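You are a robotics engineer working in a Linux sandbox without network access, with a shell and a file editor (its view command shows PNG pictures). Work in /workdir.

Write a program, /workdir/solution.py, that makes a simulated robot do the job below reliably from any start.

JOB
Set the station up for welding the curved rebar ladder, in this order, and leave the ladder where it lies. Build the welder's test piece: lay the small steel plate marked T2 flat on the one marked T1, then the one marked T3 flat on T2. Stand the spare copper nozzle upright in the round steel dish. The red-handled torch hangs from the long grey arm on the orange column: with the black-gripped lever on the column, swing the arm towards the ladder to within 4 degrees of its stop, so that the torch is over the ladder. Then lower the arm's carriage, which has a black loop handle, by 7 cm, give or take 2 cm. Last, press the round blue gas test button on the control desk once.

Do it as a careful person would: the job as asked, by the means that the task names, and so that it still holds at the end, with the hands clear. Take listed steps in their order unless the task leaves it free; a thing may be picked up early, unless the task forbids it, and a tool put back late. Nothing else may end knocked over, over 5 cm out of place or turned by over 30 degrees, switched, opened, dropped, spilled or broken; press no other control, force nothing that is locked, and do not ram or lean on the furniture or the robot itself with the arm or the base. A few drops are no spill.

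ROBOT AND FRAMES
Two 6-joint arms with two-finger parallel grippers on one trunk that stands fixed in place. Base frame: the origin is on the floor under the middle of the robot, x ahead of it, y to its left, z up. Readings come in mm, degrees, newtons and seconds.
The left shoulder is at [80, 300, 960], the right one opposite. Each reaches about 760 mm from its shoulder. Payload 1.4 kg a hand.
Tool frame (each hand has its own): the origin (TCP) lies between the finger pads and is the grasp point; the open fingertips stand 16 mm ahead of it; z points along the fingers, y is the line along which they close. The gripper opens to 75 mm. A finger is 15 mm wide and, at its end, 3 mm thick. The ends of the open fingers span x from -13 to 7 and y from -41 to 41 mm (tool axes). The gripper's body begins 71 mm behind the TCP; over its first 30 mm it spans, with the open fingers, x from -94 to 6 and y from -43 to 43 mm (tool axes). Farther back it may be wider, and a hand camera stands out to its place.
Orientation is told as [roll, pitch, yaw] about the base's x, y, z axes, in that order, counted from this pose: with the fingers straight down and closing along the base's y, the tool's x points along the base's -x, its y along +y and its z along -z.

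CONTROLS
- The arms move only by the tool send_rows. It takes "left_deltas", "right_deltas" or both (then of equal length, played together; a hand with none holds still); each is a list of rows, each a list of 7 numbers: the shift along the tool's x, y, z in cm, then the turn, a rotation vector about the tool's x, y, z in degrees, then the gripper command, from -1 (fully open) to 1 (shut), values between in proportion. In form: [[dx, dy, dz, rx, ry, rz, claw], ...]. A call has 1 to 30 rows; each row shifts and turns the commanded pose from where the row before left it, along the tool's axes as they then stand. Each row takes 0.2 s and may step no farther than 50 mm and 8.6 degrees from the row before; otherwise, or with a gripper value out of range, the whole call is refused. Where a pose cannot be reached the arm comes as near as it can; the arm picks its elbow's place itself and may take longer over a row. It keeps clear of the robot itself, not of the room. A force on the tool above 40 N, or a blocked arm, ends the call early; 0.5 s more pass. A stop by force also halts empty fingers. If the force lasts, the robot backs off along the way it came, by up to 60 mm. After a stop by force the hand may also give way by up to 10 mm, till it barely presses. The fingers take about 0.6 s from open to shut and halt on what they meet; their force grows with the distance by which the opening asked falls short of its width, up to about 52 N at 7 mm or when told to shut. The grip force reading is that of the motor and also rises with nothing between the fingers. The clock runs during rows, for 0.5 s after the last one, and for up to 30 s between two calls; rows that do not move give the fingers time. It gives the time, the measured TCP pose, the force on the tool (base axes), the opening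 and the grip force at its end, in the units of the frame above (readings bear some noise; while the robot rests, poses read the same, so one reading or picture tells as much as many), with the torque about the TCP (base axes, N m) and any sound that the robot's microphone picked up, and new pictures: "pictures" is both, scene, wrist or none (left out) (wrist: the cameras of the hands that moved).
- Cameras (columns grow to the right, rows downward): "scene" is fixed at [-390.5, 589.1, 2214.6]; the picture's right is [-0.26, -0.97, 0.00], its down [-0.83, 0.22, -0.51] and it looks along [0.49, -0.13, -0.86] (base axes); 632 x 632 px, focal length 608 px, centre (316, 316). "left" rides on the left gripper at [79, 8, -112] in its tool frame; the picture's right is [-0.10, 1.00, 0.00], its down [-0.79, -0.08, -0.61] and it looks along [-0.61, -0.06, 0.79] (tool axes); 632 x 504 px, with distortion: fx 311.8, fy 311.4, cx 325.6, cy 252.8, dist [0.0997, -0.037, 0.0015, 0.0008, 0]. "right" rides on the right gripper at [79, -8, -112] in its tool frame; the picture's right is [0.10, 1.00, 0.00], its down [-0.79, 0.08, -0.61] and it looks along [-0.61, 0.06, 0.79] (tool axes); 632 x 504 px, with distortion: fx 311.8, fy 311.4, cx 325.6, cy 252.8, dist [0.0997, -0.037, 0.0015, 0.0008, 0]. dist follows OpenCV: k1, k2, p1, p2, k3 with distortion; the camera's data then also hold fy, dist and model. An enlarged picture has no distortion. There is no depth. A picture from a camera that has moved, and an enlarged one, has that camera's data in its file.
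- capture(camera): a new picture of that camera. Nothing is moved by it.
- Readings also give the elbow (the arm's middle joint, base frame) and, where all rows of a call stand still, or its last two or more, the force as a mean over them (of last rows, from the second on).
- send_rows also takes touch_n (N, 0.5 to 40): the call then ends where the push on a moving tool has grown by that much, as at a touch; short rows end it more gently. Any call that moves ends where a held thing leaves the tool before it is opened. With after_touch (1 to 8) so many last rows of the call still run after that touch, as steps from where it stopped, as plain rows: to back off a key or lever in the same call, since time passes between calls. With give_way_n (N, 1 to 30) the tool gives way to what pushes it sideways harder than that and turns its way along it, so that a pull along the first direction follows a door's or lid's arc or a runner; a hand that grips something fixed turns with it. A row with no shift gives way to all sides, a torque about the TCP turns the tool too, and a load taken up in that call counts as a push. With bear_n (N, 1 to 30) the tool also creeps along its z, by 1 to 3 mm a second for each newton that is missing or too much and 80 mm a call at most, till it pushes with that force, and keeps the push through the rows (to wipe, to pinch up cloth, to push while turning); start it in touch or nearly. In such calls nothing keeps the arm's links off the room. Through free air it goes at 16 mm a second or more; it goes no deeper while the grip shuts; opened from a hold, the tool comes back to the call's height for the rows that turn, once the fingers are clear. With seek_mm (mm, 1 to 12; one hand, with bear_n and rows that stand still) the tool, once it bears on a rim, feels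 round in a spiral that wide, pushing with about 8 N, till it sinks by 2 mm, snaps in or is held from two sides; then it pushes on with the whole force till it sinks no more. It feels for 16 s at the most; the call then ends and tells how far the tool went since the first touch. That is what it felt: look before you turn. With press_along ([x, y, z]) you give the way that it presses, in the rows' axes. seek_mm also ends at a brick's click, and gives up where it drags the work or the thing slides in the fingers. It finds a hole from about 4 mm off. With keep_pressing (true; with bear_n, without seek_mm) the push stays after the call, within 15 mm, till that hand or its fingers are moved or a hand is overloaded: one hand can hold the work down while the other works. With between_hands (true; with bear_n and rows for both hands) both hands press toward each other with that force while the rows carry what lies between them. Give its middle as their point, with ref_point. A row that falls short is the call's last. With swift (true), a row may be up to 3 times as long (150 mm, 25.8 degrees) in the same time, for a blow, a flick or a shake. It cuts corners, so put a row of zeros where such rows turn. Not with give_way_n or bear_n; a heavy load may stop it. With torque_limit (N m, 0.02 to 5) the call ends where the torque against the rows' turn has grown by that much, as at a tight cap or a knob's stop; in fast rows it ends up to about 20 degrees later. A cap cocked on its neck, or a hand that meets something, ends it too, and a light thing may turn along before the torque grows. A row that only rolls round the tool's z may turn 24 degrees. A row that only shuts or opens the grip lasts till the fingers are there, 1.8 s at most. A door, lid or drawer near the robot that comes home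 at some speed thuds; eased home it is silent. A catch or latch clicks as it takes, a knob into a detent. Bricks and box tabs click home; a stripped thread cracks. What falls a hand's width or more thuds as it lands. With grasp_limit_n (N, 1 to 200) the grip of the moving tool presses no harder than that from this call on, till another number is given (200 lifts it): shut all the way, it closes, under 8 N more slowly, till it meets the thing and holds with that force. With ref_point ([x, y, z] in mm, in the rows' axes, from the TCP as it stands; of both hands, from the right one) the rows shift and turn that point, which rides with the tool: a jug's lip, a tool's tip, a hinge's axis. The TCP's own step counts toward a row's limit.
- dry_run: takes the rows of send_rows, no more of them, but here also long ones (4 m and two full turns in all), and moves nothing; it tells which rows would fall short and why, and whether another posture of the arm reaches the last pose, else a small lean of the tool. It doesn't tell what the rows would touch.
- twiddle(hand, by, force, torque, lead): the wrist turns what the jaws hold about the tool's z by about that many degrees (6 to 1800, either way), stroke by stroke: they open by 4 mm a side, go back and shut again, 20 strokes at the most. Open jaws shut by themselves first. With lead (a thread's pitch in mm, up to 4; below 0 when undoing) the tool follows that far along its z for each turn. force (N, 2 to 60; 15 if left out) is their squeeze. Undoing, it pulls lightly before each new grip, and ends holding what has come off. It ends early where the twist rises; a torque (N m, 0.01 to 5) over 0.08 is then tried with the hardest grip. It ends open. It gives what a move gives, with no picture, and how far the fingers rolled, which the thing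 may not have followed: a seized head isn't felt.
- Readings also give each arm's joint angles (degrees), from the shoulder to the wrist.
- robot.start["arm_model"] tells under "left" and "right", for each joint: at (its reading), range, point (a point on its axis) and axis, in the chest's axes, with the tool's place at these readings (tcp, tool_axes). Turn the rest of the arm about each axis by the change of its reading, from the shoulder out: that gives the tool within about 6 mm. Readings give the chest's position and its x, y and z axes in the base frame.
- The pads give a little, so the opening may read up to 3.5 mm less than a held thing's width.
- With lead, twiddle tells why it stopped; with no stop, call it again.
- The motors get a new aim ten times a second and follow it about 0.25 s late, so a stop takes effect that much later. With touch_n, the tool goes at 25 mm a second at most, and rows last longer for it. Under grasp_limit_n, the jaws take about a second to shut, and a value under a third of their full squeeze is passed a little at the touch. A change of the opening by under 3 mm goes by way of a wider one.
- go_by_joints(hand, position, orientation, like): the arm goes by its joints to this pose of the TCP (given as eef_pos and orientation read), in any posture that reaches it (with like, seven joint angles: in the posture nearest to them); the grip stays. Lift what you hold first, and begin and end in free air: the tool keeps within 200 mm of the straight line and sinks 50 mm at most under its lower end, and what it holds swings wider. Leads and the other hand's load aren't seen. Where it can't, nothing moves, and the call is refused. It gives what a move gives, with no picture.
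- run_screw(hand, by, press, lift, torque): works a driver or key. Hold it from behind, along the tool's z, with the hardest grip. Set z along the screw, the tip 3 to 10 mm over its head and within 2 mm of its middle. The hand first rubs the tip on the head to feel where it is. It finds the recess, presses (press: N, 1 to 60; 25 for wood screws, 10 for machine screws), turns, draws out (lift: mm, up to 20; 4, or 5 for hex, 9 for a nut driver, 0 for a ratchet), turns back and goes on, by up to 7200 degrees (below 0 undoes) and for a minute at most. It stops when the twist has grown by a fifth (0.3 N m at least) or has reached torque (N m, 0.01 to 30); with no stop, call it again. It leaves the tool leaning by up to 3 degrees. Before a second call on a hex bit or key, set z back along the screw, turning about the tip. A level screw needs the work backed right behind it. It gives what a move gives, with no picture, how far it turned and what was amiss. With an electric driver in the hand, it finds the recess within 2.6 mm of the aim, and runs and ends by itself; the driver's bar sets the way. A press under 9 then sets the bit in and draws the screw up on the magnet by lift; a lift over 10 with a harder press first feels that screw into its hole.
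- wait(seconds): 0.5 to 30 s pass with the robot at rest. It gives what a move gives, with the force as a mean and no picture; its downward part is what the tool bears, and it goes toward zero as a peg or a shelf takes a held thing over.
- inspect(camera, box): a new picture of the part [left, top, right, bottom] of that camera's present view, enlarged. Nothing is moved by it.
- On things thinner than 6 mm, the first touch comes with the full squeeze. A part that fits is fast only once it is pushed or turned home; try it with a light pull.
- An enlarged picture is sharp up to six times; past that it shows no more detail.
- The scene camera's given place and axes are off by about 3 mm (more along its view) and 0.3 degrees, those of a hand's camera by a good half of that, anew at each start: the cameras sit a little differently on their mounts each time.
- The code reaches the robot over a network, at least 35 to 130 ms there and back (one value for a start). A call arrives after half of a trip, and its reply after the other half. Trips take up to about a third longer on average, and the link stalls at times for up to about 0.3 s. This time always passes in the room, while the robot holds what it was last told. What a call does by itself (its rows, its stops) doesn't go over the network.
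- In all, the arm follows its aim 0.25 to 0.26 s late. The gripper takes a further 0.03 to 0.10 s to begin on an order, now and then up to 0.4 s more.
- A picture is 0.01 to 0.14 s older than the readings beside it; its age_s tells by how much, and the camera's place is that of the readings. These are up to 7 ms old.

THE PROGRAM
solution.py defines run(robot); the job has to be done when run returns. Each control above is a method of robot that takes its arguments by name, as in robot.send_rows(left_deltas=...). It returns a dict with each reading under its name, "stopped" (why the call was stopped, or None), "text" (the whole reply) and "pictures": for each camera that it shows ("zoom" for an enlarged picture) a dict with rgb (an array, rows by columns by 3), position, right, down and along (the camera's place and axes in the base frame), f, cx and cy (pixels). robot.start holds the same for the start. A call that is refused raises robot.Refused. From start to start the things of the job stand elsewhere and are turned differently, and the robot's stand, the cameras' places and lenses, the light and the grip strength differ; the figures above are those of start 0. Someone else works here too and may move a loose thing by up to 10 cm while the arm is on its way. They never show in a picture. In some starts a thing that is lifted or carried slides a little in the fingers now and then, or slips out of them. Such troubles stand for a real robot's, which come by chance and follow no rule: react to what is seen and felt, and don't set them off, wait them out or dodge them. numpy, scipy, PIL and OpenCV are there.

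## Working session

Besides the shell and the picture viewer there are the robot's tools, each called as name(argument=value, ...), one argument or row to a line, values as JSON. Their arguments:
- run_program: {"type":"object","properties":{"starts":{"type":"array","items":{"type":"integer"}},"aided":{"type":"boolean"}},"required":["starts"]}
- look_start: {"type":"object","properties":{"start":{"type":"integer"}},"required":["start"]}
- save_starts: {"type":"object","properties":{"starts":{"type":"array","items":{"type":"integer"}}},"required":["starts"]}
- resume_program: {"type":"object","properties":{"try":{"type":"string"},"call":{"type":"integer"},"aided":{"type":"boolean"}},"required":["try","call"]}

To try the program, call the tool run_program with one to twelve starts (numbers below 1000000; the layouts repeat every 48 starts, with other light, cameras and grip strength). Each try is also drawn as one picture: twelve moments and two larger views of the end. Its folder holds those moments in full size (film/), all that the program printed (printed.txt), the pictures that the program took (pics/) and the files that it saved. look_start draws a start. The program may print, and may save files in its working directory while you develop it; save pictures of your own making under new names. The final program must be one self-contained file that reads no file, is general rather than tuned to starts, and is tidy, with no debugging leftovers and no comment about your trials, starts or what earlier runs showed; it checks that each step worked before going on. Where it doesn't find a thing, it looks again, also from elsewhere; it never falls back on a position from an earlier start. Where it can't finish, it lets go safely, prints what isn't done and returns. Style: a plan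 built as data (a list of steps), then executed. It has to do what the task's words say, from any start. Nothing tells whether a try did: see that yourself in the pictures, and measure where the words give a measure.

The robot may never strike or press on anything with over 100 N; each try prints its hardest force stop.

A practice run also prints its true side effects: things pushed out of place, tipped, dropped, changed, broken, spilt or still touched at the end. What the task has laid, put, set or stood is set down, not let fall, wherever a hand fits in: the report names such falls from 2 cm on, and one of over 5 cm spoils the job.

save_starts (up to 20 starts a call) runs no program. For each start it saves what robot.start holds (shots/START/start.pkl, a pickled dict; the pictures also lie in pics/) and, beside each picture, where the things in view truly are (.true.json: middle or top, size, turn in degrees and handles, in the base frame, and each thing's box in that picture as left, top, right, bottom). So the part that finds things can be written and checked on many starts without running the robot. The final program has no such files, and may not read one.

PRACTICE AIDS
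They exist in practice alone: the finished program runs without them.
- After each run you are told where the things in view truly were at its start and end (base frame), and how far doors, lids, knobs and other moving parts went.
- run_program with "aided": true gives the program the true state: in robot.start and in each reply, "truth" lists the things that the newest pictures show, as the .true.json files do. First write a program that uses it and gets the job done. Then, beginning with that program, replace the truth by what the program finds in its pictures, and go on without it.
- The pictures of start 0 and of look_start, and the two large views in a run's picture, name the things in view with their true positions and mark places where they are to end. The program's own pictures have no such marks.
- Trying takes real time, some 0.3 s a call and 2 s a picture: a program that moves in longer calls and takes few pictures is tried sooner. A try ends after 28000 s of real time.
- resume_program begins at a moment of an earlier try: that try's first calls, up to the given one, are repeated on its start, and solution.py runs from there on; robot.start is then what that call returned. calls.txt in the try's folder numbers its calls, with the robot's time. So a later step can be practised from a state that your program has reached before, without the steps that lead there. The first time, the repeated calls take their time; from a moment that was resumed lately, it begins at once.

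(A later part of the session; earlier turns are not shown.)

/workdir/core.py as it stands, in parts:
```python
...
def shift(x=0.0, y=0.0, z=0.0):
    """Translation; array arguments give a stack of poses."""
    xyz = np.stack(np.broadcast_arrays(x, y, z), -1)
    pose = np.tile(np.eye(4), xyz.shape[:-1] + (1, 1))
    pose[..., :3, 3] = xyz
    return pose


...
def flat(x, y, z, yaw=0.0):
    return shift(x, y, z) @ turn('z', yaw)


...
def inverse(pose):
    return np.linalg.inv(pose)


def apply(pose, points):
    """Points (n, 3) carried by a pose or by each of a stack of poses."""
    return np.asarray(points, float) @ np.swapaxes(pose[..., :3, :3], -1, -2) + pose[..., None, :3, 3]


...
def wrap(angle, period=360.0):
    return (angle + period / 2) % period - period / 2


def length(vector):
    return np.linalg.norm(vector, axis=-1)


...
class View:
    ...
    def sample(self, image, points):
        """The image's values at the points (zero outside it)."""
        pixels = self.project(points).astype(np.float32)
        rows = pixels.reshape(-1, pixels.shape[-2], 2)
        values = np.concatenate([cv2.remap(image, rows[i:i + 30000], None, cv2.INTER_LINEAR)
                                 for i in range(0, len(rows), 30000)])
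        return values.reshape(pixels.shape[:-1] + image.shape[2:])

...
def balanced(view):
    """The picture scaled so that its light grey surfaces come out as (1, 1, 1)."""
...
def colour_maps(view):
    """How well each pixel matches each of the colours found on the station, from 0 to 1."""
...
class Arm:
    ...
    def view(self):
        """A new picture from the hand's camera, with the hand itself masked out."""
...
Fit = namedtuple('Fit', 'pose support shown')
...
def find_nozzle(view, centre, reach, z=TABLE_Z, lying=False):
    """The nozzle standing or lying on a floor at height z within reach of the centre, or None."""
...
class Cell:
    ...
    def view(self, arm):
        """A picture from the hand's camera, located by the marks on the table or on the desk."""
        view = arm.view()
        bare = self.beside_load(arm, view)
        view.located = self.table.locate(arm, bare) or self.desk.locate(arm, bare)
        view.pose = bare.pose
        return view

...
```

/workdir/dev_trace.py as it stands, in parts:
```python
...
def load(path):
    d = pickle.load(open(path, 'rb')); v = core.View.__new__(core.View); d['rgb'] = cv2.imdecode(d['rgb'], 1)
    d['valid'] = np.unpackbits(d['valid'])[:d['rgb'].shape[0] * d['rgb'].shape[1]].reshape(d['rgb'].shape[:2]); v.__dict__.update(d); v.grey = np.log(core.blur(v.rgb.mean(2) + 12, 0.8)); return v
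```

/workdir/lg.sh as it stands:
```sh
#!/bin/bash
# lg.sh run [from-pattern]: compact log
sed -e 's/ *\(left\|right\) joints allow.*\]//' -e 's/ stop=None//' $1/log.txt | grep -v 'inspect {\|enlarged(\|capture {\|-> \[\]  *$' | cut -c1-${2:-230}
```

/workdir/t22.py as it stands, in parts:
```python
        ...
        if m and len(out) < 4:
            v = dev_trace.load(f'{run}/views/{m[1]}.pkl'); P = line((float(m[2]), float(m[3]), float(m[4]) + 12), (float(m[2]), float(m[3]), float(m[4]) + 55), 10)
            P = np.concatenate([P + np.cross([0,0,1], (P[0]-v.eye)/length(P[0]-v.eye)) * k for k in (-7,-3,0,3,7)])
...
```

View /workdir/v/m.png

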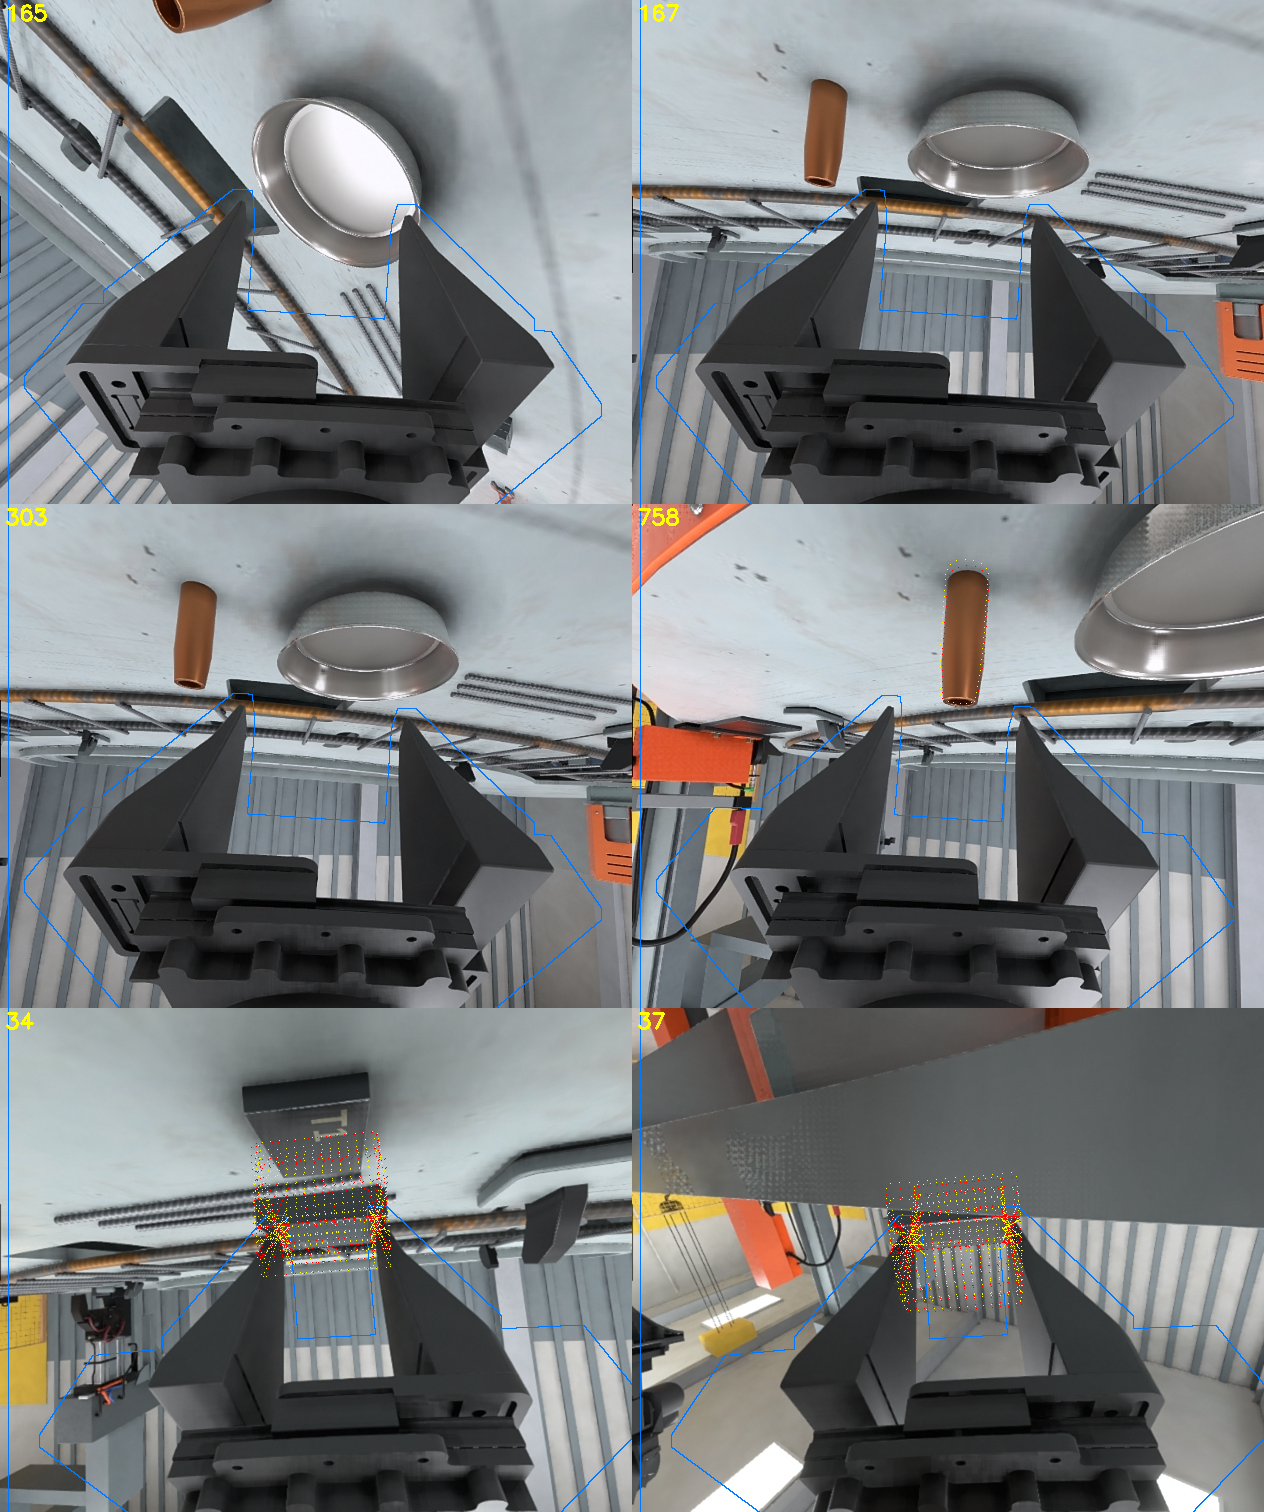

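```bash
cd /workdir; cat > t25.py <<'E'
import dev_trace, core, cv2, numpy as np, sys
from core import *
for n in (167,303,758):
    v=dev_trace.load(f'runs/023_start12/views/{n}.pkl')
    pose=shift(675.7,-472.3,900)
    pts=apply(pose,[(0,y,z) for y in (-8,-4,0,4,8) for z in (10,30,50)])
    hsv=cv2.cvtColor(balanced(v),cv2.COLOR_RGB2HSV)
    print(n, v.sample(hsv,pts).round(2).T, v.sample(colour_maps(v)['copper'],pts).round(2), v.sample(v.rgb,pts).mean(0), (v.rgb/balanced(v))[100,100])
    print(find_nozzle(v,np.array([687.5,-373.4,900]),150))
v=dev_trace.load(f'runs/023_start12/views/34.pkl'); print(v.truth)
E
python3 t25.py
```

```text
167 [[22.38 21.56 21.01 22.7  22.8  21.38 22.53 22.22 21.69 22.32 21.88 21.32
  21.32 21.12 20.51]
 [ 0.62  0.63  0.66  0.62  0.64  0.66  0.61  0.62  0.62  0.62  0.63  0.65
   0.58  0.62  0.63]
 [ 0.68  0.71  0.72  0.69  0.65  0.6   0.69  0.69  0.69  0.67  0.65  0.68
   0.59  0.66  0.62]] [1. 1. 1. 1. 1. 1. 1. 1. 1. 1. 1. 1. 1. 1. 1.] [122.46666667  76.73333333  48.46666667] [184.03142 193.03482 198.0245 ]
Fit(pose=array([[   1.        ,    0.        ,    0.        ,  679.76876263],
       [   0.        ,    1.        ,    0.        , -474.88555302],
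       [   0.        ,    0.        ,    1.        ,  900.        ],
       [   0.        ,    0.        ,    0.        ,    1.        ]]), support=np.float64(0.9396712784655392), shown=np.float64(1.0))
303 [[22.17 21.63 20.33 22.43 22.   21.29 22.29 21.5  21.92 21.96 21.56 21.98
  22.33 20.98 20.46]
 [ 0.62  0.64  0.65  0.62  0.64  0.66  0.62  0.63  0.63  0.62  0.63  0.63
   0.6   0.62  0.63]
 [ 0.68  0.72  0.73  0.67  0.67  0.61  0.69  0.68  0.68  0.69  0.67  0.69
   0.6   0.65  0.62]] [1. 1. 1. 1. 1. 1. 1. 1. 1. 1. 1. 1. 1. 1. 1.] [119.53333333  74.73333333  47.4       ] [179.04256 188.03572 193.03001]
Fit(pose=array([[   1.        ,    0.        ,    0.        ,  669.97758871],
       [   0.        ,    1.        ,    0.        , -473.24573774],
       [   0.        ,    0.        ,    1.        ,  900.        ],
       [   0.        ,    0.        ,    0.        ,    1.        ]]), support=np.float64(0.8812764585018158), shown=np.float64(1.0))
758 [[22.15 21.64 21.16 22.58 21.63 21.22 22.56 22.51 22.21 22.09 22.23 21.52
  22.6  21.56 21.24]
 [ 0.62  0.62  0.65  0.62  0.63  0.65  0.61  0.62  0.63  0.62  0.63  0.62
   0.61  0.64  0.65]
 [ 0.56  0.65  0.71  0.57  0.61  0.59  0.59  0.67  0.65  0.59  0.66  0.74
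   0.55  0.61  0.58]] [1. 1. 1. 1. 1. 1. 1. 1. 1. 1. 1. 1. 1. 1. 1.] [122.06666667  76.33333333  48.        ] [197.04808 206.0548  211.04933]
Fit(pose=array([[   1.        ,    0.        ,    0.        ,  679.2670771 ],
       [   0.        ,    1.        ,    0.        , -473.41498099],
       [   0.        ,    0.        ,    1.        ,  900.        ],
       [   0.        ,    0.        ,    0.        ,    1.        ]]), support=np.float64(0.9096544808708131), shown=np.float64(1.0))
[{'name': 'steel test coupon', 'centre': [634.0, 38.0, 947.0], 'size': [70.0, 45.0, 10.0], 'yaw': 172.0, 'tilt': 1, 'foot_top_z': [941.0, 952.0]}, {'name': 'steel test coupon', 'centre': [637.0, 35.0, 905.0], 'size': [70.0, 45.0, 10.0], 'yaw': -8.0, 'tilt': 0, 'foot_top_z': [900.0, 910.0]}, {'name': 'steel test coupon', 'centre': [470.0, -67.0, 905.0], 'size': [70.0, 45.0, 10.0], 'yaw': 134.0, 'tilt': 0, 'foot_top_z': [900.0, 910.0]}, {'name': 'copper gas nozzle', 'centre': [675.0, -481.0, 936.0], 'size': [26.0, 26.0, 73.0], 'yaw': -180.0, 'tilt': 0, 'foot_top_z': [900.0, 973.0]}, {'name': 'steel parts dish', 'centre': [668.0, -344.0, 921.0], 'size': [150.0, 146.0, 42.0], 'yaw': 111.0, 'tilt': 0, 'foot_top_z': [900.0, 942.0]}, {'name': 'torch swing lever', 'centre': [273.0, 952.0, 1192.0], 'handles': [[305.0, 726.0, 1035.0]], 'moves': 'turns', 'axis': [0.0, 0.0, 1.0], 'pivot': [272.0, 959.0, 1000.0], 'now': 25.0, 'shut_open': [0.0, 32.0]}, {'name': 'torch lift carriage', 'centre': [279.0, 909.0, 1257.0], 'handles': [[298.0, 771.0, 1256.0]], 'moves': 'slides', 'axis': [0.0, 0.0, 1.0], 'now': 90.0, 'shut_open': [-8.0, 100.0]}, {'name': 'gas test button', 'centre': [18.0, 725.0, 930.0], 'handles': [[18.0, 725.0, 935.0]], 'moves': 'slides', 'axis': [0.0, 0.0, -1.0], 'now': -0.0, 'shut_open':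 [0.0, 5.0]}, {'name': 'curved rebar ladder', 'centre': [1295.0, -295.0, 913.0], 'size': [813.0, 2421.0, 35.0], 'yaw': 180.0, 'tilt': 0, 'foot_top_z': [895.0, 931.0]}, {'name': 'ribbed cross bar', 'centre': [710.0, -74.0, 904.0], 'size': [250.0, 7.0, 7.0], 'yaw': -88.0, 'tilt': 0, 'foot_top_z': [900.0, 907.0]}, {'name': 'ribbed cross bar', 'centre': [740.0, -62.0, 904.0], 'size': [250.0, 7.0, 7.0], 'yaw': -89.0, 'tilt': 0, 'foot_top_z': [900.0, 907.0]}, {'name': 'ribbed cross bar', 'centre': [770.0, -50.0, 904.0], 'size': [250.0, 7.0, 7.0], 'yaw': -91.0, 'tilt': 0, 'foot_top_z': [900.0, 907.0]}, {'name': 'near outer centring finger', 'centre': [779.0, 189.0, 904.0], 'moves': 'slides', 'axis': [1.0, 0.0, 0.0], 'now': 0.0, 'shut_open': [0.0, 170.0]}, {'name': 'spanner', 'centre': [665.0, 390.0, 904.0], 'size': [205.0, 37.0, 11.0], 'yaw': -96.0, 'tilt': 1, 'foot_top_z': [898.0, 911.0], 'handles': [[664.0, 389.0, 904.0]]}, {'name': 'wire brush', 'centre': [605.0, 460.0, 920.0], 'size': [266.0, 30.0, 40.0], 'yaw': -87.0, 'tilt': 0, 'foot_top_z': [900.0, 940.0], 'handles': [[601.0, 536.0, 933.0]]}]
```

```bash
cd /workdir; cat > t26.py <<'E'
"""truth of the held thing at every check_hold"""
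import dev_trace, core, re, sys, numpy as np
from core import *
for run in sys.argv[1:]:
    print(run)
    lines=open(f'{run}/log.txt').read().split('\n')
    last=None
    for i,l in enumerate(lines):
        m=re.search(r'fit view(\d+) <(\S+) (\S+) (\S+) .*-> (Fit.*?\)) moved (\S+)',l)
        if m and (last is None or last[0]!=m[1]): last=(m[1],np.array([float(m[k]) for k in (2,3,4)]),m[5][m[5].index('sup'):],m[6])
        m=re.search(r'check_hold\( view(\d+) \) (.*)',l)
        if m:
            v=dev_trace.load(f'{run}/views/{m[1]}.pkl')
            eye=v.eye
            ts=[t for t in (v.truth or []) if 'coupon' in t['name'] or 'nozzle' in t['name']]
            ts.sort(key=lambda t:length(np.array(t['centre'])-eye))
            t=ts[0] if ts else {}
            print(' ',m[1],m[2][:70],'|',t.get('name','')[:8],t.get('centre'),'tilt',t.get('tilt'),'|',last[1].round() if last and last[0]==m[1] else '',last[2:] if last and last[0]==m[1] else '')
E
python3 t26.py runs/023_start*; cat runs/023_start1/printed.txt
```

```text
runs/023_start1
  45 -> None Load(T2 [11.1,0.0,14.8,-0.0,-129.1,-0.0])  | steel te [668.0, 73.0, 933.0] tilt 0 | [653.  76. 947.] ('sup=0.87 shown=0.46)', '[0.2,0.1,-2.7,0.0,-2.0,0.0]')
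  78 -> None Load(T2 [11.3,0.0,14.0,-0.0,-128.8,-0.0])  | steel te [651.0, 51.0, 928.0] tilt 1 | [636.  56. 946.] ('sup=1.00 shown=0.55)', '[1.9,-0.1,1.1,-0.0,-1.5,0.0]')
  127 -> None Load(T2 [9.4,0.0,14.6,-0.0,-135.7,-0.0])  | steel te [601.0, -8.0, 930.0] tilt 1 | [586.  -3. 943.] ('sup=1.00 shown=0.46)', '[-1.6,-0.0,-0.7,0.0,0.2,0.0]')
  130 -> None Load(T2 [9.4,0.0,14.6,-0.0,-135.7,-0.0])  | steel te [583.0, -71.0, 945.0] tilt 0 | [567. -65. 954.] ('sup=1.00 shown=0.46)', '[-1.6,-0.0,-0.6,0.0,0.1,-0.0]')
  159 -> None Load(T3 [0.3,0.0,21.4,111.7,-111.7,-27.8])  | steel te [558.0, -211.0, 933.0] tilt 1 | [ 537. -205.  948.] ('sup=0.96 shown=0.66)', '[-0.3,0.1,-0.9,0.0,0.2,-0.0]')
  166 -> None Load(T3 [0.3,0.0,21.4,111.7,-111.7,-27.8])  | steel te [532.0, 9.0, 933.0] tilt 1 | [514.  13. 943.] ('sup=1.00 shown=0.66)', '[-0.3,0.1,-0.9,-0.0,0.3,0.0]')
  199 -> None Load(T3 [9.6,0.0,14.6,-0.0,-129.1,-0.0])  | steel te [534.0, 22.0, 932.0] tilt 1 | [519.  31. 946.] ('sup=0.89 shown=0.46)', '[1.2,-0.1,-0.7,-0.0,-0.7,-0.0]')
  202 -> None Load(T3 [9.6,0.0,14.6,-0.0,-129.1,-0.0])  | steel te [589.0, -62.0, 950.0] tilt 1 | [573. -56. 960.] ('sup=1.00 shown=0.46)', '[0.8,-0.1,-1.2,0.0,-1.8,0.0]')
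  235 -> None Load(nozzle [26.1,0.0,34.8,-0.0,-140.1,-0.0])  | copper g [629.0, -452.0, 996.0] tilt 1 | [ 608. -441. 1001.] ('sup=0.96 shown=0.42)', '[-2.3,-0.0,0.2,0.0,0.1,-0.0]')
  238 -> None Load(nozzle [21.5,0.0,37.3,0.0,-149.9,-0.0])  | copper g [555.0, -344.0, 1007.0] tilt 1 | [ 536. -335. 1011.] ('sup=0.70 shown=0.45)', '[0.9,-0.1,-1.5,0.0,-0.0,0.0]')
runs/023_start10
  35 -> None Load(T2 [8.1,0.0,15.5,-0.0,-139.9,-0.0])  | steel te [559.0, 108.0, 933.0] tilt 1 | [553. 108. 946.] ('sup=0.90 shown=0.50)', '[-1.4,-0.0,-0.8,0.0,0.4,0.0]')
  41 -> None Load(T2 [8.1,0.0,15.5,-0.0,-139.9,-0.0])  | steel te [547.0, -43.0, 938.0] tilt 1 | [539. -50. 950.] ('sup=1.00 shown=0.50)', '[-1.4,-0.1,-0.7,0.0,0.3,0.0]')
  70 -> None Load(T3 [7.4,0.0,17.1,-0.0,-145.2,-0.0])  | steel te [541.0, -174.0, 932.0] tilt 0 | [ 533. -184.  948.] ('sup=1.00 shown=0.59)', '[-1.2,0.1,0.1,0.0,0.1,-0.0]')
  73 -> None Load(T3 [7.4,0.0,17.1,-0.0,-145.2,-0.0])  | steel te [559.0, -52.0, 954.0] tilt 1 | [549. -57. 967.] ('sup=1.00 shown=0.59)', '[-1.2,0.1,0.2,0.0,0.1,0.0]')
  118 -> None Load(nozzle [32.9,0.0,26.8,-0.0,-124.9,-0.0])  | copper g [709.0, -461.0, 983.0] tilt 0 | [ 695. -468.  991.] ('sup=0.89 shown=0.45)', '[0.2,-0.1,2.7,-0.0,0.1,0.0]')
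  121 -> None Load(nozzle [32.9,0.0,26.8,-0.0,-124.9,-0.0])  | copper g [561.0, -444.0, 999.0] tilt 0 | [ 549. -449. 1007.] ('sup=0.87 shown=0.45)', '[0.7,-0.3,0.8,0.0,-0.1,0.0]')
runs/023_start11
  49 -> None Load(T2 [4.3,-0.0,17.5,116.5,-116.5,-20.3])  | steel te [517.0, -444.0, 934.0] tilt 0 | [ 514. -441.  949.] ('sup=0.99 shown=0.74)', '[-1.8,0.1,-0.5,0.0,0.2,-0.0]')
  53 -> None Load(T2 [4.3,-0.0,17.5,116.5,-116.5,-20.3])  | steel te [318.0, -544.0, 905.0] tilt 0 | [ 460. -543.  958.] ('sup=0.98 shown=0.74)', '[-1.8,0.1,-0.5,0.0,0.3,-0.0]')
  86 -> None Load(T3 [4.9,-0.0,18.0,116.4,-116.4,-20.6])  | steel te [318.0, -542.0, 937.0] tilt 1 | [ 312. -542.  950.] ('sup=1.00 shown=0.74)', '[-0.7,0.1,-1.2,0.0,0.2,-0.0]')
  89 -> None Load(T3 [4.9,-0.0,18.0,116.4,-116.4,-20.6])  | steel te [467.0, -545.0, 957.0] tilt 0 | [ 463. -544.  968.] ('sup=0.98 shown=0.74)', '[-0.7,0.1,-1.1,0.0,0.2,-0.0]')
  142 -> None Load(nozzle [21.4,0.0,33.8,-0.0,-140.5,-0.0])  | copper g [262.0, -849.0, 993.0] tilt 1 | [ 255. -841.  996.] ('sup=0.92 shown=0.39)', '[-0.5,0.2,0.8,0.0,0.3,-0.0]')
  144 -> None Load(nozzle [21.4,0.0,33.8,-0.0,-140.5,-0.0])  | copper g [150.0, -757.0, 1002.0] tilt 1 | [ 144. -749. 1006.] ('sup=0.92 shown=0.39)', '[-0.7,0.2,1.2,0.0,0.1,0.0]')
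runs/023_start12
  31 -> None Load(T2 [11.1,0.0,15.4,-0.0,-131.9,-0.0])  | steel te [538.0, 127.0, 934.0] tilt 1 | [538. 135. 947.] ('sup=0.87 shown=0.46)', '[-2.1,0.0,-1.9,-0.0,-1.1,-0.0]')
  34 -> None Load(T2 [8.7,0.1,11.4,0.0,-104.9,-0.0])  | steel te [634.0, 38.0, 947.0] tilt 1 | [633.  43. 958.] ('sup=0.74 shown=0.46)', '[-1.6,-0.1,-1.7,0.0,-0.2,0.0]')
  37 -> None Load(T2 [8.7,0.1,11.4,0.0,-104.9,-0.0])  | steel te [372.0, 85.0, 927.0] tilt 27 | [368.  93. 937.] ('sup=0.54 shown=0.33)', '[1.0,-0.5,0.2,0.0,-1.0,-0.0]')
  74 -> None Load(T2 [9.8,0.0,15.0,-0.0,-132.1,-0.0])  | steel te [380.0, 81.0, 932.0] tilt 1 | [381.  86. 945.] ('sup=1.00 shown=0.46)', '[0.0,-0.1,-0.6,0.0,0.1,0.0]')
  76 -> None Load(T2 [9.8,0.0,15.0,-0.0,-132.1,-0.0])  | steel te [628.0, 34.0, 940.0] tilt 2 | [627.  40. 956.] ('sup=0.86 shown=0.58)', '[2.9,-0.1,0.9,0.0,-3.2,0.0]')
  112 -> None Load(T3 [9.0,0.0,14.5,-0.0,-132.1,-0.0])  | steel te [465.0, -60.0, 934.0] tilt 1 | [466. -57. 947.] ('sup=0.91 shown=0.43)', '[0.0,-0.1,-2.2,-0.0,0.6,-0.0]')
  115 -> None Load(T3 [9.0,0.0,14.5,-0.0,-132.1,-0.0])  | steel te [629.0, 37.0, 955.0] tilt 1 | [629.  42. 965.] ('sup=0.95 shown=0.43)', '[-0.2,-0.1,-1.9,0.0,0.5,-0.0]')
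  765 -> None Load(nozzle [30.0,0.0,31.4,-0.0,-131.9,-0.0])  | copper g [666.0, -477.0, 986.0] tilt 1 | [ 664. -467.  994.] ('sup=0.90 shown=0.44)', '[-1.0,-0.3,-0.1,-0.0,-0.2,0.0]')
  768 -> None Load(nozzle [30.0,0.0,31.4,-0.0,-131.9,-0.0])  | copper g [664.0, -346.0, 1006.0] tilt 0 | [ 660. -338. 1013.] ('sup=0.89 shown=0.44)', '[-1.0,-0.2,-0.9,0.0,-0.2,0.0]')
runs/023_start18
  69 -> None Load(T2 [-5.0,0.0,33.3,-0.0,-126.7,-0.0])  | steel te [686.0, 112.0, 907.0] tilt 3 | [669. 137. 921.] ('sup=0.98 shown=0.43)', '[0.5,0.3,-0.6,0.0,0.0,-0.0]')
  73 -> None Load(T2 [-5.0,0.0,33.3,-0.0,-126.7,-0.0])  | steel te [592.0, -40.0, 941.0] tilt 0 | [585. -12. 953.] ('sup=1.00 shown=0.43)', '[0.0,-0.1,0.7,-0.0,4.9,-0.0]')
  108 -> None Load(T3 [8.5,0.0,16.5,104.2,-104.2,-37.8])  | steel te [649.0, -291.0, 933.0] tilt 0 | [ 650. -292.  947.] ('sup=0.87 shown=0.65)', '[-0.4,0.0,-2.1,0.0,-2.7,-0.0]')
  111 -> None Load(T3 [8.5,0.0,16.5,104.2,-104.2,-37.8])  | steel te [591.0, -46.0, 957.0] tilt 0 | [590. -48. 969.] ('sup=1.00 shown=0.66)', '[-0.6,0.1,-0.5,-0.0,0.4,0.0]')
  146 -> None Load(nozzle [32.5,0.0,27.0,-0.0,-125.0,-0.0])  | copper g [639.0, -522.0, 991.0] tilt 0 | [ 639. -521.  996.] ('sup=0.85 shown=0.44)', '[-1.3,-0.1,0.3,-0.0,0.1,-0.0]')
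  149 -> None Load(nozzle [32.5,0.0,27.0,-0.0,-125.0,-0.0])  | copper g [681.0, -415.0, 1005.0] tilt 0 | [ 681. -414. 1009.] ('sup=0.81 shown=0.44)', '[-1.3,-0.1,0.5,0.0,0.1,0.0]')
runs/023_start8
  37 -> None Load(T2 [6.6,0.0,17.6,92.9,-92.9,-50.2])  | steel te [551.0, 121.0, 931.0] tilt 1 | [547. 123. 943.] ('sup=1.00 shown=0.53)', '[-0.0,0.0,-0.4,0.0,0.2,-0.0]')
  40 -> None Load(T2 [6.6,0.0,17.6,92.9,-92.9,-50.2])  | steel te [613.0, -110.0, 942.0] tilt 0 | [ 614. -101.  954.] ('sup=0.90 shown=0.53)', '[0.0,0.0,-0.3,0.0,-0.0,0.0]')
  94 -> None Load(T3 [10.9,0.0,12.7,-0.0,-128.6,-0.0])  | steel te [628.0, -193.0, 937.0] tilt 0 | [ 632. -189.  949.] ('sup=0.98 shown=0.41)', '[-1.5,0.3,-2.8,0.0,-1.4,0.0]')
  98 -> None Load(T3 [10.9,0.0,12.7,-0.0,-128.6,-0.0])  | steel te [623.0, -120.0, 951.0] tilt 1 | [ 629. -121.  961.] ('sup=0.90 shown=0.41)', '[-1.0,0.2,-2.2,-0.0,0.1,-0.0]')
  132 -> None Load(nozzle [21.4,0.0,39.9,-0.0,-150.0,-0.0])  | copper g [514.0, -481.0, 987.0] tilt 0 | [ 518. -479.  998.] ('sup=0.93 shown=0.45)', '[0.8,0.4,1.6,-0.0,-0.3,-0.0]')
  135 -> None Load(nozzle [21.4,0.0,39.9,-0.0,-150.0,-0.0])  | copper g [591.0, -337.0, 1003.0] tilt 0 | [ 594. -336. 1015.] ('sup=1.00 shown=0.47)', '[0.3,0.4,3.4,0.0,-0.6,0.0]')
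lay plate T2 on T1: the left arm was stopped: stopped in row 8 (left hand): the held thing left the tool; the commanded pose is now the measured one
lay plate T2 on T1: the left arm was stopped: stopped in row 10 (left hand): the held thing left the tool; the commanded pose is now the measured one
```

```bash
cd /workdir; cat > t27.py <<'E'
import json, glob, numpy as np, pickle, core
from core import *
rows=[]
for d in sorted(glob.glob('shots/*'),key=lambda s:int(s.split('/')[1])):
    fs=glob.glob(d+'/**/*scene*.true.json',recursive=True)
    if not fs: continue
    T=json.load(open(fs[0])); T=T if isinstance(T,list) else T.get('things',T)
    lever=[t for t in T if 'swing lever' in t['name']]
    lad=[t for t in T if 'ladder' in t['name']]
    if not lever or not lad: print(d,'?'); continue
    yaw=wrap(lad[0]['yaw']-180)
    st=flat(*lever[0]['pivot'][:2],0,yaw)
    for t in T:
        if any(k in t['name'] for k in ('coupon','nozzle','dish')):
            p=apply(inverse(st),[t['centre']])[0]; rows.append((t['name'][:12],p[0],p[1],d,yaw))
for n in set(r[0] for r in rows):
    a=np.array([r[1:3] for r in rows if r[0]==n]); print(n,len(a),a.min(0).round(),a.max(0).round())
print(sorted([(round(r[2]),round(r[1]),r[0][:8],r[3][6:]) for r in rows])[:14])
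print(sorted([(round(r[2]),round(r[1]),r[0][:8],r[3][6:]) for r in rows])[-8:])
print(set(round(r[4]) for r in rows))
E
python3 t27.py
```

```text
shots/25 ?
shots/57 ?
steel test c 162 [   56. -1149.] [ 401. -559.]
steel parts  54 [   88. -1362.] [  396. -1007.]
copper gas n 54 [   49. -1440.] [  444. -1161.]
[(-1440, 403, 'copper g', '12'), (-1440, 403, 'copper g', '60'), (-1419, 102, 'copper g', '33'), (-1401, 100, 'copper g', '34'), (-1400, 232, 'copper g', '21'), (-1395, 146, 'copper g', '22'), (-1386, 430, 'copper g', '28'), (-1385, 422, 'copper g', '17'), (-1385, 422, 'copper g', '65'), (-1383, 177, 'copper g', '18'), (-1383, 177, 'copper g', '66'), (-1383, 253, 'copper g', '2'), (-1383, 253, 'copper g', '50'), (-1381, 168, 'copper g', '19')]
[(-655, 223, 'steel te', '3'), (-655, 223, 'steel te', '51'), (-636, 139, 'steel te', '11'), (-636, 139, 'steel te', '59'), (-626, 258, 'steel te', '27'), (-563, 113, 'steel te', '9'), (-559, 206, 'steel te', '5'), (-559, 206, 'steel te', '53')]
{0, -45}
```

```bash
cd /workdir; ./lg.sh runs/023_start18 190 | grep -v "fit view.*sup=0\.[0-4]" | sed -n 1,175p | grep -v "park(\|view(\|locate(.*True" 
```

```text
#1 go_by_joints {'hand': 'left', 'position': [397.1, 302.6, 885.1], 'orientation': [0.3, -0.1, -0.1], 'like': [-0.2, 26.6, 0.0, 93.4, 59.9, 90.3, -0.3]}
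#2 go_by_joints {'hand': 'right', 'position': [397.2, -300.4, 884.0], 'orientation': [-0.6, 0.0, 0.5], 'like': [0.3, 26.8, 0.0, 93.3, 59.8, 90.6, -0.3]}
survey( ) {
#3 t=8.5 left rows=25 pos=[198.8, 415.6, 1094.6] F=[1.4, -0.4, -0.9] w=75.0 g=0.1
#4 t=12.6 right rows=17 pos=[307.2, -505.3, 1067.9] F=[0.3, 0.1, -0.7] w=74.9 g=0.0
 take_note( [T1 T2 T3 nozzle dish] [view5 [635.9,-481.6,900.0] 150] [view6 [634.9,-251.6,900.0] 150] [view7 [634.0,-21.6,900.0] 150] [view8 [633.1,208.4,900.0] 150] [view9 [632.2,438.4,900.0
} survey -> [T1 dish T2 T3]  [6s]
put_on( T2 T1 ) {
 plan_move( T2 arr(180, 4, 4) arr(180,) ) -> None  [3s]
 find( T2 ) {
#17 t=29.4 left rows=30 pos=[553.4, 253.2, 1076.7] F=[-8.6, 0.3, -4.8] w=75.0 g=0.1
#18 t=31.8 left rows=9 pos=[618.5, 131.6, 1023.7] F=[-6.9, 1.9, -1.1] w=75.0 g=0.1
#20 t=36.9 left rows=15 pos=[585.1, 56.6, 1027.9] F=[-0.6, 1.1, -0.1] w=75.0 g=0.0
  take_note( [T2] [view21 [701.7,105.6,900.0] 150] ) -> [T2] T2<702.0 105.8 900.0 y128 t0.0> 
 } find -> left  [2s]
 plan_move( T2 arr(180, 4, 4) arr(180,) ) -> None  [3s]
 drag( T2 ) {
  plan_drag( T2 ) -> [left <683.2 111.5 925.6 y163 t130.0> [-102.5,12.4,0.0]]  [12s]
  find( T2 left ) {
#22 t=59.3 left rows=30 pos=[556.7, 87.5, 987.6] F=[7.5, -4.9, 3.0] w=75.0 g=0.1
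#23 t=65.9 left rows=30 pos=[573.1, 133.7, 985.5] F=[-2.2, 1.1, -2.3] w=75.0 g=0.0
#24 t=71.1 left rows=23 pos=[601.2, 138.2, 1001.1] F=[5.1, -4.0, 0.9] w=75.0 g=0.0
   take_note( [T2] [view25 [702.0,105.8,900.0] 150] ) -> [T2] T2<701.9 106.4 900.0 y128 t0.0> 
  } find -> left  
  plan_drag( T2 ) -> [left <683.1 112.0 925.6 y163 t130.0> [-102.4,11.9,0.0]]  [12s]
#26 t=85.5 left rows=2 pos=[600.5, 138.3, 1000.5] F=[0.1, 0.2, -0.7] w=0.0 g=37.7
#27 t=92.1 left rows=30 pos=[665.7, 124.6, 965.1] F=[-8.3, 1.0, -2.2] w=0.0 g=37.8
#28 t=94.5 left rows=9 pos=[682.2, 114.9, 952.4] F=[-10.0, 2.8, -2.7] w=0.0 g=37.9
#29 t=95.5 left rows=2 pos=[681.2, 115.1, 928.7] F=[8.4, -1.9, 1.1] w=0.0 g=37.5
  glide(left <683.1 112.0 933.6 y163 t130.0> ) -> None off[-2.1,0.3,-5.2] 
#30 t=96.3 left rows=1 pos=[683.9, 114.3, 933.3] F=[-4.2, 1.0, -2.4] w=0.0 g=37.6
  settle(left 2 ) -> None [0.0,-0.3,0.9,0.1,0.0,0.1] calls=1 
#31 t=101.8 left rows=24 pos=[590.8, 125.4, 914.3] F=[7.0, -1.7, 0.8] w=0.0 g=37.7
  glide(left <683.1 112.0 900.6 y163 t130.0> <580.7 123.9 900.6 y163 t130.0> pace=6) -> None off[10.8,-1.0,12.9] 
#32 t=103.0 left rows=2 pos=[592.5, 126.8, 916.4] F=[-3.4, 1.2, -2.8] w=0.0 g=37.2
#33 t=104.4 left rows=4 pos=[594.1, 128.9, 950.8] F=[2.7, -0.7, -2.5] w=0.0 g=37.8
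  glide(left <593.2 124.3 950.6 y163 t126.5> ) -> None off[1.3,2.1,-0.5] 
#34 t=105.8 left rows=2 pos=[594.1, 128.6, 950.8] F=[4.8, -1.3, -1.5] w=74.9 g=0.1
 } drag -> None  [25s]
} put_on -> None  [33s]
put_on( T2 T1 ) {
 find( T2 ) {
#35 t=111.7 left rows=25 pos=[519.3, 148.9, 1022.9] F=[4.8, -1.8, 0.6] w=74.9 g=0.0
  take_note( [T2] [view36 [599.5,118.2,900.0] 150] ) -> [T2] T2<697.9 106.7 900.0 y128 t0.0> 
 } find -> left  
 plan_move( T2 arr(180, 4, 4) arr(180,) ) -> Move(30 left open=66.0 lean=54 at=[-20.0, 0.0, 2.0] spot=None)  [12s]
 find( T1 left ) {
#37 t=127.6 left rows=12 pos=[523.0, 4.4, 1028.8] F=[-8.5, 7.2, -5.9] w=74.9 g=0.1
  take_note( [T1] [view38 [595.3,-45.2,900.0] 150] ) -> [T1] T1<595.2 -45.0 900.0 y98 t0.0> 
 } find -> left  
 find( T2 left ) {
#39 t=132.1 left rows=14 pos=[597.1, 141.2, 1007.1] F=[5.2, -1.6, 1.9] w=74.9 g=0.1
  take_note( [T2] [view40 [697.9,106.7,900.0] 150] ) -> [T2] T2<698.5 107.0 900.0 y128 t0.0> 
 } find -> left  
 plan_move( T2 arr(180, 4, 4) arr(180,) ) -> Move(31 left open=66.0 lean=54 at=[-20.0, 0.0, 2.0] spot=None)  [12s]
 pick( T2 Move(31 left open=66.0 lean=54 at=[-20.0, 0.0, 2.0] spot=None) ) {
#41 t=146.6 left rows=2 pos=[596.7, 141.6, 1006.4] F=[1.0, -0.8, -0.7] w=66.1 g=0.0
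#42 t=152.6 left rows=27 pos=[672.3, 143.7, 962.3] F=[-3.3, 0.4, -0.3] w=66.1 g=0.0
#43 t=153.4 left rows=1 pos=[672.5, 143.6, 953.7] F=[6.0, -0.9, 2.5] w=66.1 g=0.0
  settle(left 3 ) -> None [0.2,1.0,-0.1,-0.2,0.1,0.2] calls=1 
   locate( left view44 ) -> False  
   locate( left view44 ) -> False  
    fit view44 <698.5 107.0 900.0 y-52 t0.0> -> Fit(<699.1 105.7 900.3 y-52 t0.0> sup=1.00 shown=1.00) moved [1.4,-0.3,0.3,0.0,0.0,0.2]
  home_in( left view44 T2 ) -> True  
#45 t=155.7 left rows=3 pos=[681.2, 132.0, 934.1] F=[-2.8, 0.5, 0.3] w=66.1 g=0.0
  glide(left <680.4 129.8 929.6 y128 t126.5> ) -> None off[1.0,0.7,2.5] 
#46 t=156.6 left rows=1 pos=[678.4, 131.7, 923.6] F=[-9.1, 2.1, -0.2] w=66.1 g=0.0
#47 t=157.4 left rows=1 pos=[680.5, 131.2, 927.4] F=[-9.8, 0.7, -1.3] w=66.1 g=0.0
#48 t=158.5 left rows=1 pos=[680.8, 131.5, 939.0] F=[10.8, -1.1, -0.2] w=66.1 g=0.1
#49 t=159.5 left rows=1 pos=[679.1, 130.1, 924.2] F=[14.0, -1.2, 0.3] w=66.1 g=0.0
#50 t=160.2 left rows=1 pos=[679.9, 131.0, 935.8] F=[-1.8, -0.4, -0.1] w=66.1 g=0.0
#51 t=161.1 left rows=1 pos=[681.6, 131.9, 937.4] F=[2.6, -0.1, 0.7] w=66.1 g=0.1
#52 t=161.9 left rows=1 pos=[678.8, 132.8, 922.9] F=[-12.8, 1.7, -2.1] w=66.1 g=0.1
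  settle(left 1.50 ) -> None [8.2,-0.1,3.5,0.3,0.7,-0.7] calls=7 
#53 t=162.9 left rows=2 pos=[681.1, 131.5, 917.0] F=[6.3, -0.6, 0.4] w=66.1 g=0.1
  glide(left <680.4 129.8 916.6 y128 t126.5> pace=8) -> None off[1.0,0.2,-1.5] 
#54 t=163.8 left rows=1 pos=[680.6, 130.9, 916.9] F=[6.4, -1.1, 1.5] w=66.1 g=0.2
#55 t=164.7 left rows=1 pos=[677.5, 130.6, 920.4] F=[-13.2, 2.1, -2.8] w=66.1 g=0.1
#56 t=165.5 left rows=1 pos=[680.5, 133.2, 920.8] F=[-8.4, 1.0, 0.0] w=66.1 g=0.1
#57 t=166.3 left rows=1 pos=[680.3, 130.4, 916.6] F=[12.8, -0.8, 3.1] w=66.1 g=0.3
#58 t=167.1 left rows=1 pos=[679.8, 131.8, 917.1] F=[-0.6, 0.3, 1.3] w=66.1 g=0.0
#59 t=167.9 left rows=1 pos=[679.7, 131.6, 917.8] F=[-4.7, 1.6, -0.7] w=66.1 g=0.1
  settle(left 1.50 ) -> None [0.9,-0.1,0.0,0.1,0.2,-0.3] calls=6 
#60 t=169.6 left rows=2 pos=[680.1, 130.8, 918.8] F=[3.4, 0.0, 1.2] w=44.0 g=56.2
#61 t=171.3 left rows=5 pos=[669.5, 135.5, 923.5] F=[9.9, -1.6, -0.1] w=44.0 g=56.1
  glide(left <680.4 129.8 926.6 y128 t126.5> <677.4 133.6 946.2 y128 t126.5> pace=8) -> None off[-7.7,0.5,-24.7] 
#62 t=172.5 left rows=1 pos=[668.0, 136.1, 922.5] F=[-4.4, 0.8, -2.6] w=44.0 g=55.9
#63 t=173.3 left rows=1 pos=[666.9, 136.4, 924.0] F=[-5.2, -0.9, -2.4] w=44.0 g=55.9
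#64 t=174.2 left rows=1 pos=[667.8, 137.2, 926.9] F=[-12.0, 2.0, -2.7] w=44.0 g=55.5
#65 t=175.0 left rows=1 pos=[667.3, 138.8, 923.2] F=[-4.8, 0.1, -1.7] w=44.0 g=56.6
#66 t=175.8 left rows=1 pos=[667.8, 138.0, 923.1] F=[1.6, -0.7, -0.3] w=44.0 g=55.4
#67 t=176.6 left rows=1 pos=[667.7, 137.7, 923.0] F=[-4.4, 1.1, -0.9] w=44.0 g=55.8
#68 t=177.4 left rows=1 pos=[669.1, 138.1, 922.8] F=[-9.9, 0.7, -1.4] w=44.0 g=56.0
  settle(left 4 ) -> None [24.9,-4.4,9.1,1.4,3.1,-2.3] calls=7 
    fit view69 <669.2 136.7 920.8 y132 t129.5> -> Fit(<669.0 137.5 920.8 y132 t129.5> sup=0.98 shown=0.43) moved [0.5,0.3,-0.6,0.0,0.0,-0.0]
  check_hold( view69 ) -> None Load(T2 [-5.0,0.0,33.3,-0.0,-126.7,-0.0]) 
 } pick -> None  
 deliver( T1 ) {
  best_goal( arr(180, 4, 4) arr(180,) ) -> <595.2 -45.0 910.0 y-72 t0.0>  
  carry( <595.2 -45.0 910.0 y-72 t0.0> ) {
#70 t=180.9 left rows=13 pos=[590.8, -10.7, 967.7] F=[14.7, -5.0, 0.5] w=44.0 g=55.3
#71 t=181.7 left rows=1 pos=[583.3, -10.6, 953.1] F=[-0.9, 0.5, -3.9] w=44.0 g=55.8
#72 t=182.5 left rows=1 pos=[584.4, -9.2, 958.3] F=[12.5, -3.5, -0.5] w=44.0 g=55.8
   settle(left 3 ) -> None [0.6,0.8,-0.7,-0.1,0.1,-0.2] calls=2 
     fit view73 <585.1 -12.1 953.1 y109 t127.1> -> Fit(<585.2 -12.7 952.6 y109 t131.9> sup=1.00 shown=0.43) moved [0.0,-0.1,0.7,-0.0,4.9,-0.0]
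   check_hold( view73 ) -> None Load(T2 [-5.0,0.0,33.3,-0.0,-126.7,-0.0]) 
  } carry -> view73  
    fit view73 <595.2 -45.0 900.0 y98 t0.0> -> Fit(<595.6 -45.9 900.2 y98 t0.0> sup=0.99 shown=1.00) moved [-0.9,-0.3,0.2,0.0,0.0,-0.0]
  home_in( left view73 T1 ) -> True  
  best_goal( arr(180, 4, 4) arr(180,) ) -> <595.6 -45.9 910.0 y-72 t0.0>  
  set_down( <595.6 -45.9 910.0 y-72 t0.0> ) {
#74 t=184.7 left rows=3 pos=[586.7, -13.6, 948.1] F=[11.3, -3.0, 0.2] w=44.0 g=56.0
   glide(left <586.4 -17.7 935.9 y108 t126.7> pace=8) -> None off[1.0,1.3,6.8] 
#75 t=185.5 left rows=1 pos=[586.2, -13.8, 947.1] F=[1.9, -1.6, -1.6] w=44.0 g=55.9
#76 t=186.3 left rows=1 pos=[584.4, -15.4, 933.1] F=[-10.7, 4.4, -4.2] w=44.0 g=55.8
#77 t=187.1 left rows=1 pos=[585.3, -15.3, 944.2] F=[4.4, -0.9, -0.8] w=44.0 g=56.0
#78 t=187.9 left rows=1 pos=[586.3, -13.9, 940.8] F=[-7.1, 1.9, -3.3] w=44.0 g=56.0
   settle(left 1.50 ) -> None [0.9,0.8,-0.3,0.0,0.1,-0.2] calls=4 
#79 t=189.5 left rows=4 pos=[587.2, -13.8, 932.0] F=[12.5, -4.5, -0.6] w=44.0 g=55.4
   glide(left <586.4 -17.7 921.9 y108 t126.7> pace=4) -> None off[1.5,1.1,4.7] 
#80 t=190.3 left rows=1 pos=[586.8, -13.8, 930.9] F=[-3.5, 1.4, -5.2] w=44.0 g=55.1
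#81 t=191.5 left rows=2 pos=[589.9, -16.4, 934.5] F=[-1.3, 0.3, -2.5] w=66.4 g=0.1
#82 t=193.1 left rows=5 pos=[587.4, -8.0, 980.6] F=[1.0, -0.6, -3.0] w=66.4 g=0.1
   glide(left <582.4 -5.6 961.5 y108 t126.7> pace=8) -> None off[5.7,-5.5,13.7] 
  } set_down -> None  
 } deliver -> None  
 find( T2 left ) {
#83 t=197.4 left rows=17 pos=[527.6, -5.6, 1047.8] F=[10.3, -6.6, 4.2] w=66.4 g=0.0
  take_note( [T2] [view84 [595.6,-45.9,910.0] 150] ) -> [T2] T2<596.1 -45.0 910.0 y108 t0.0> 
 } find -> left  
} put_on -> None  [31s]
put_on( T3 T2 ) {
 plan_move( T3 arr(180, 4, 4) arr(180,) ) -> Move(11 right open=75.0 lean=40 at=[0.0, 1.0, 2.0] spot=None)  [3s]
 find( T2 right ) {
#85 t=208.5 left rows=30 pos=[217.5, 418.1, 1115.8] F=[0.3, 0.3, 1.5] w=66.4 g=0.1
#86 t=209.3 left rows=1 pos=[204.1, 418.6, 1111.6] F=[1.7, -1.4, 3.8] w=66.4 g=0.1
#87 t=215.9 right rows=29 pos=[516.2, -82.0, 1032.4] F=[-8.0, -4.8, -4.0] w=74.9 g=0.2
```

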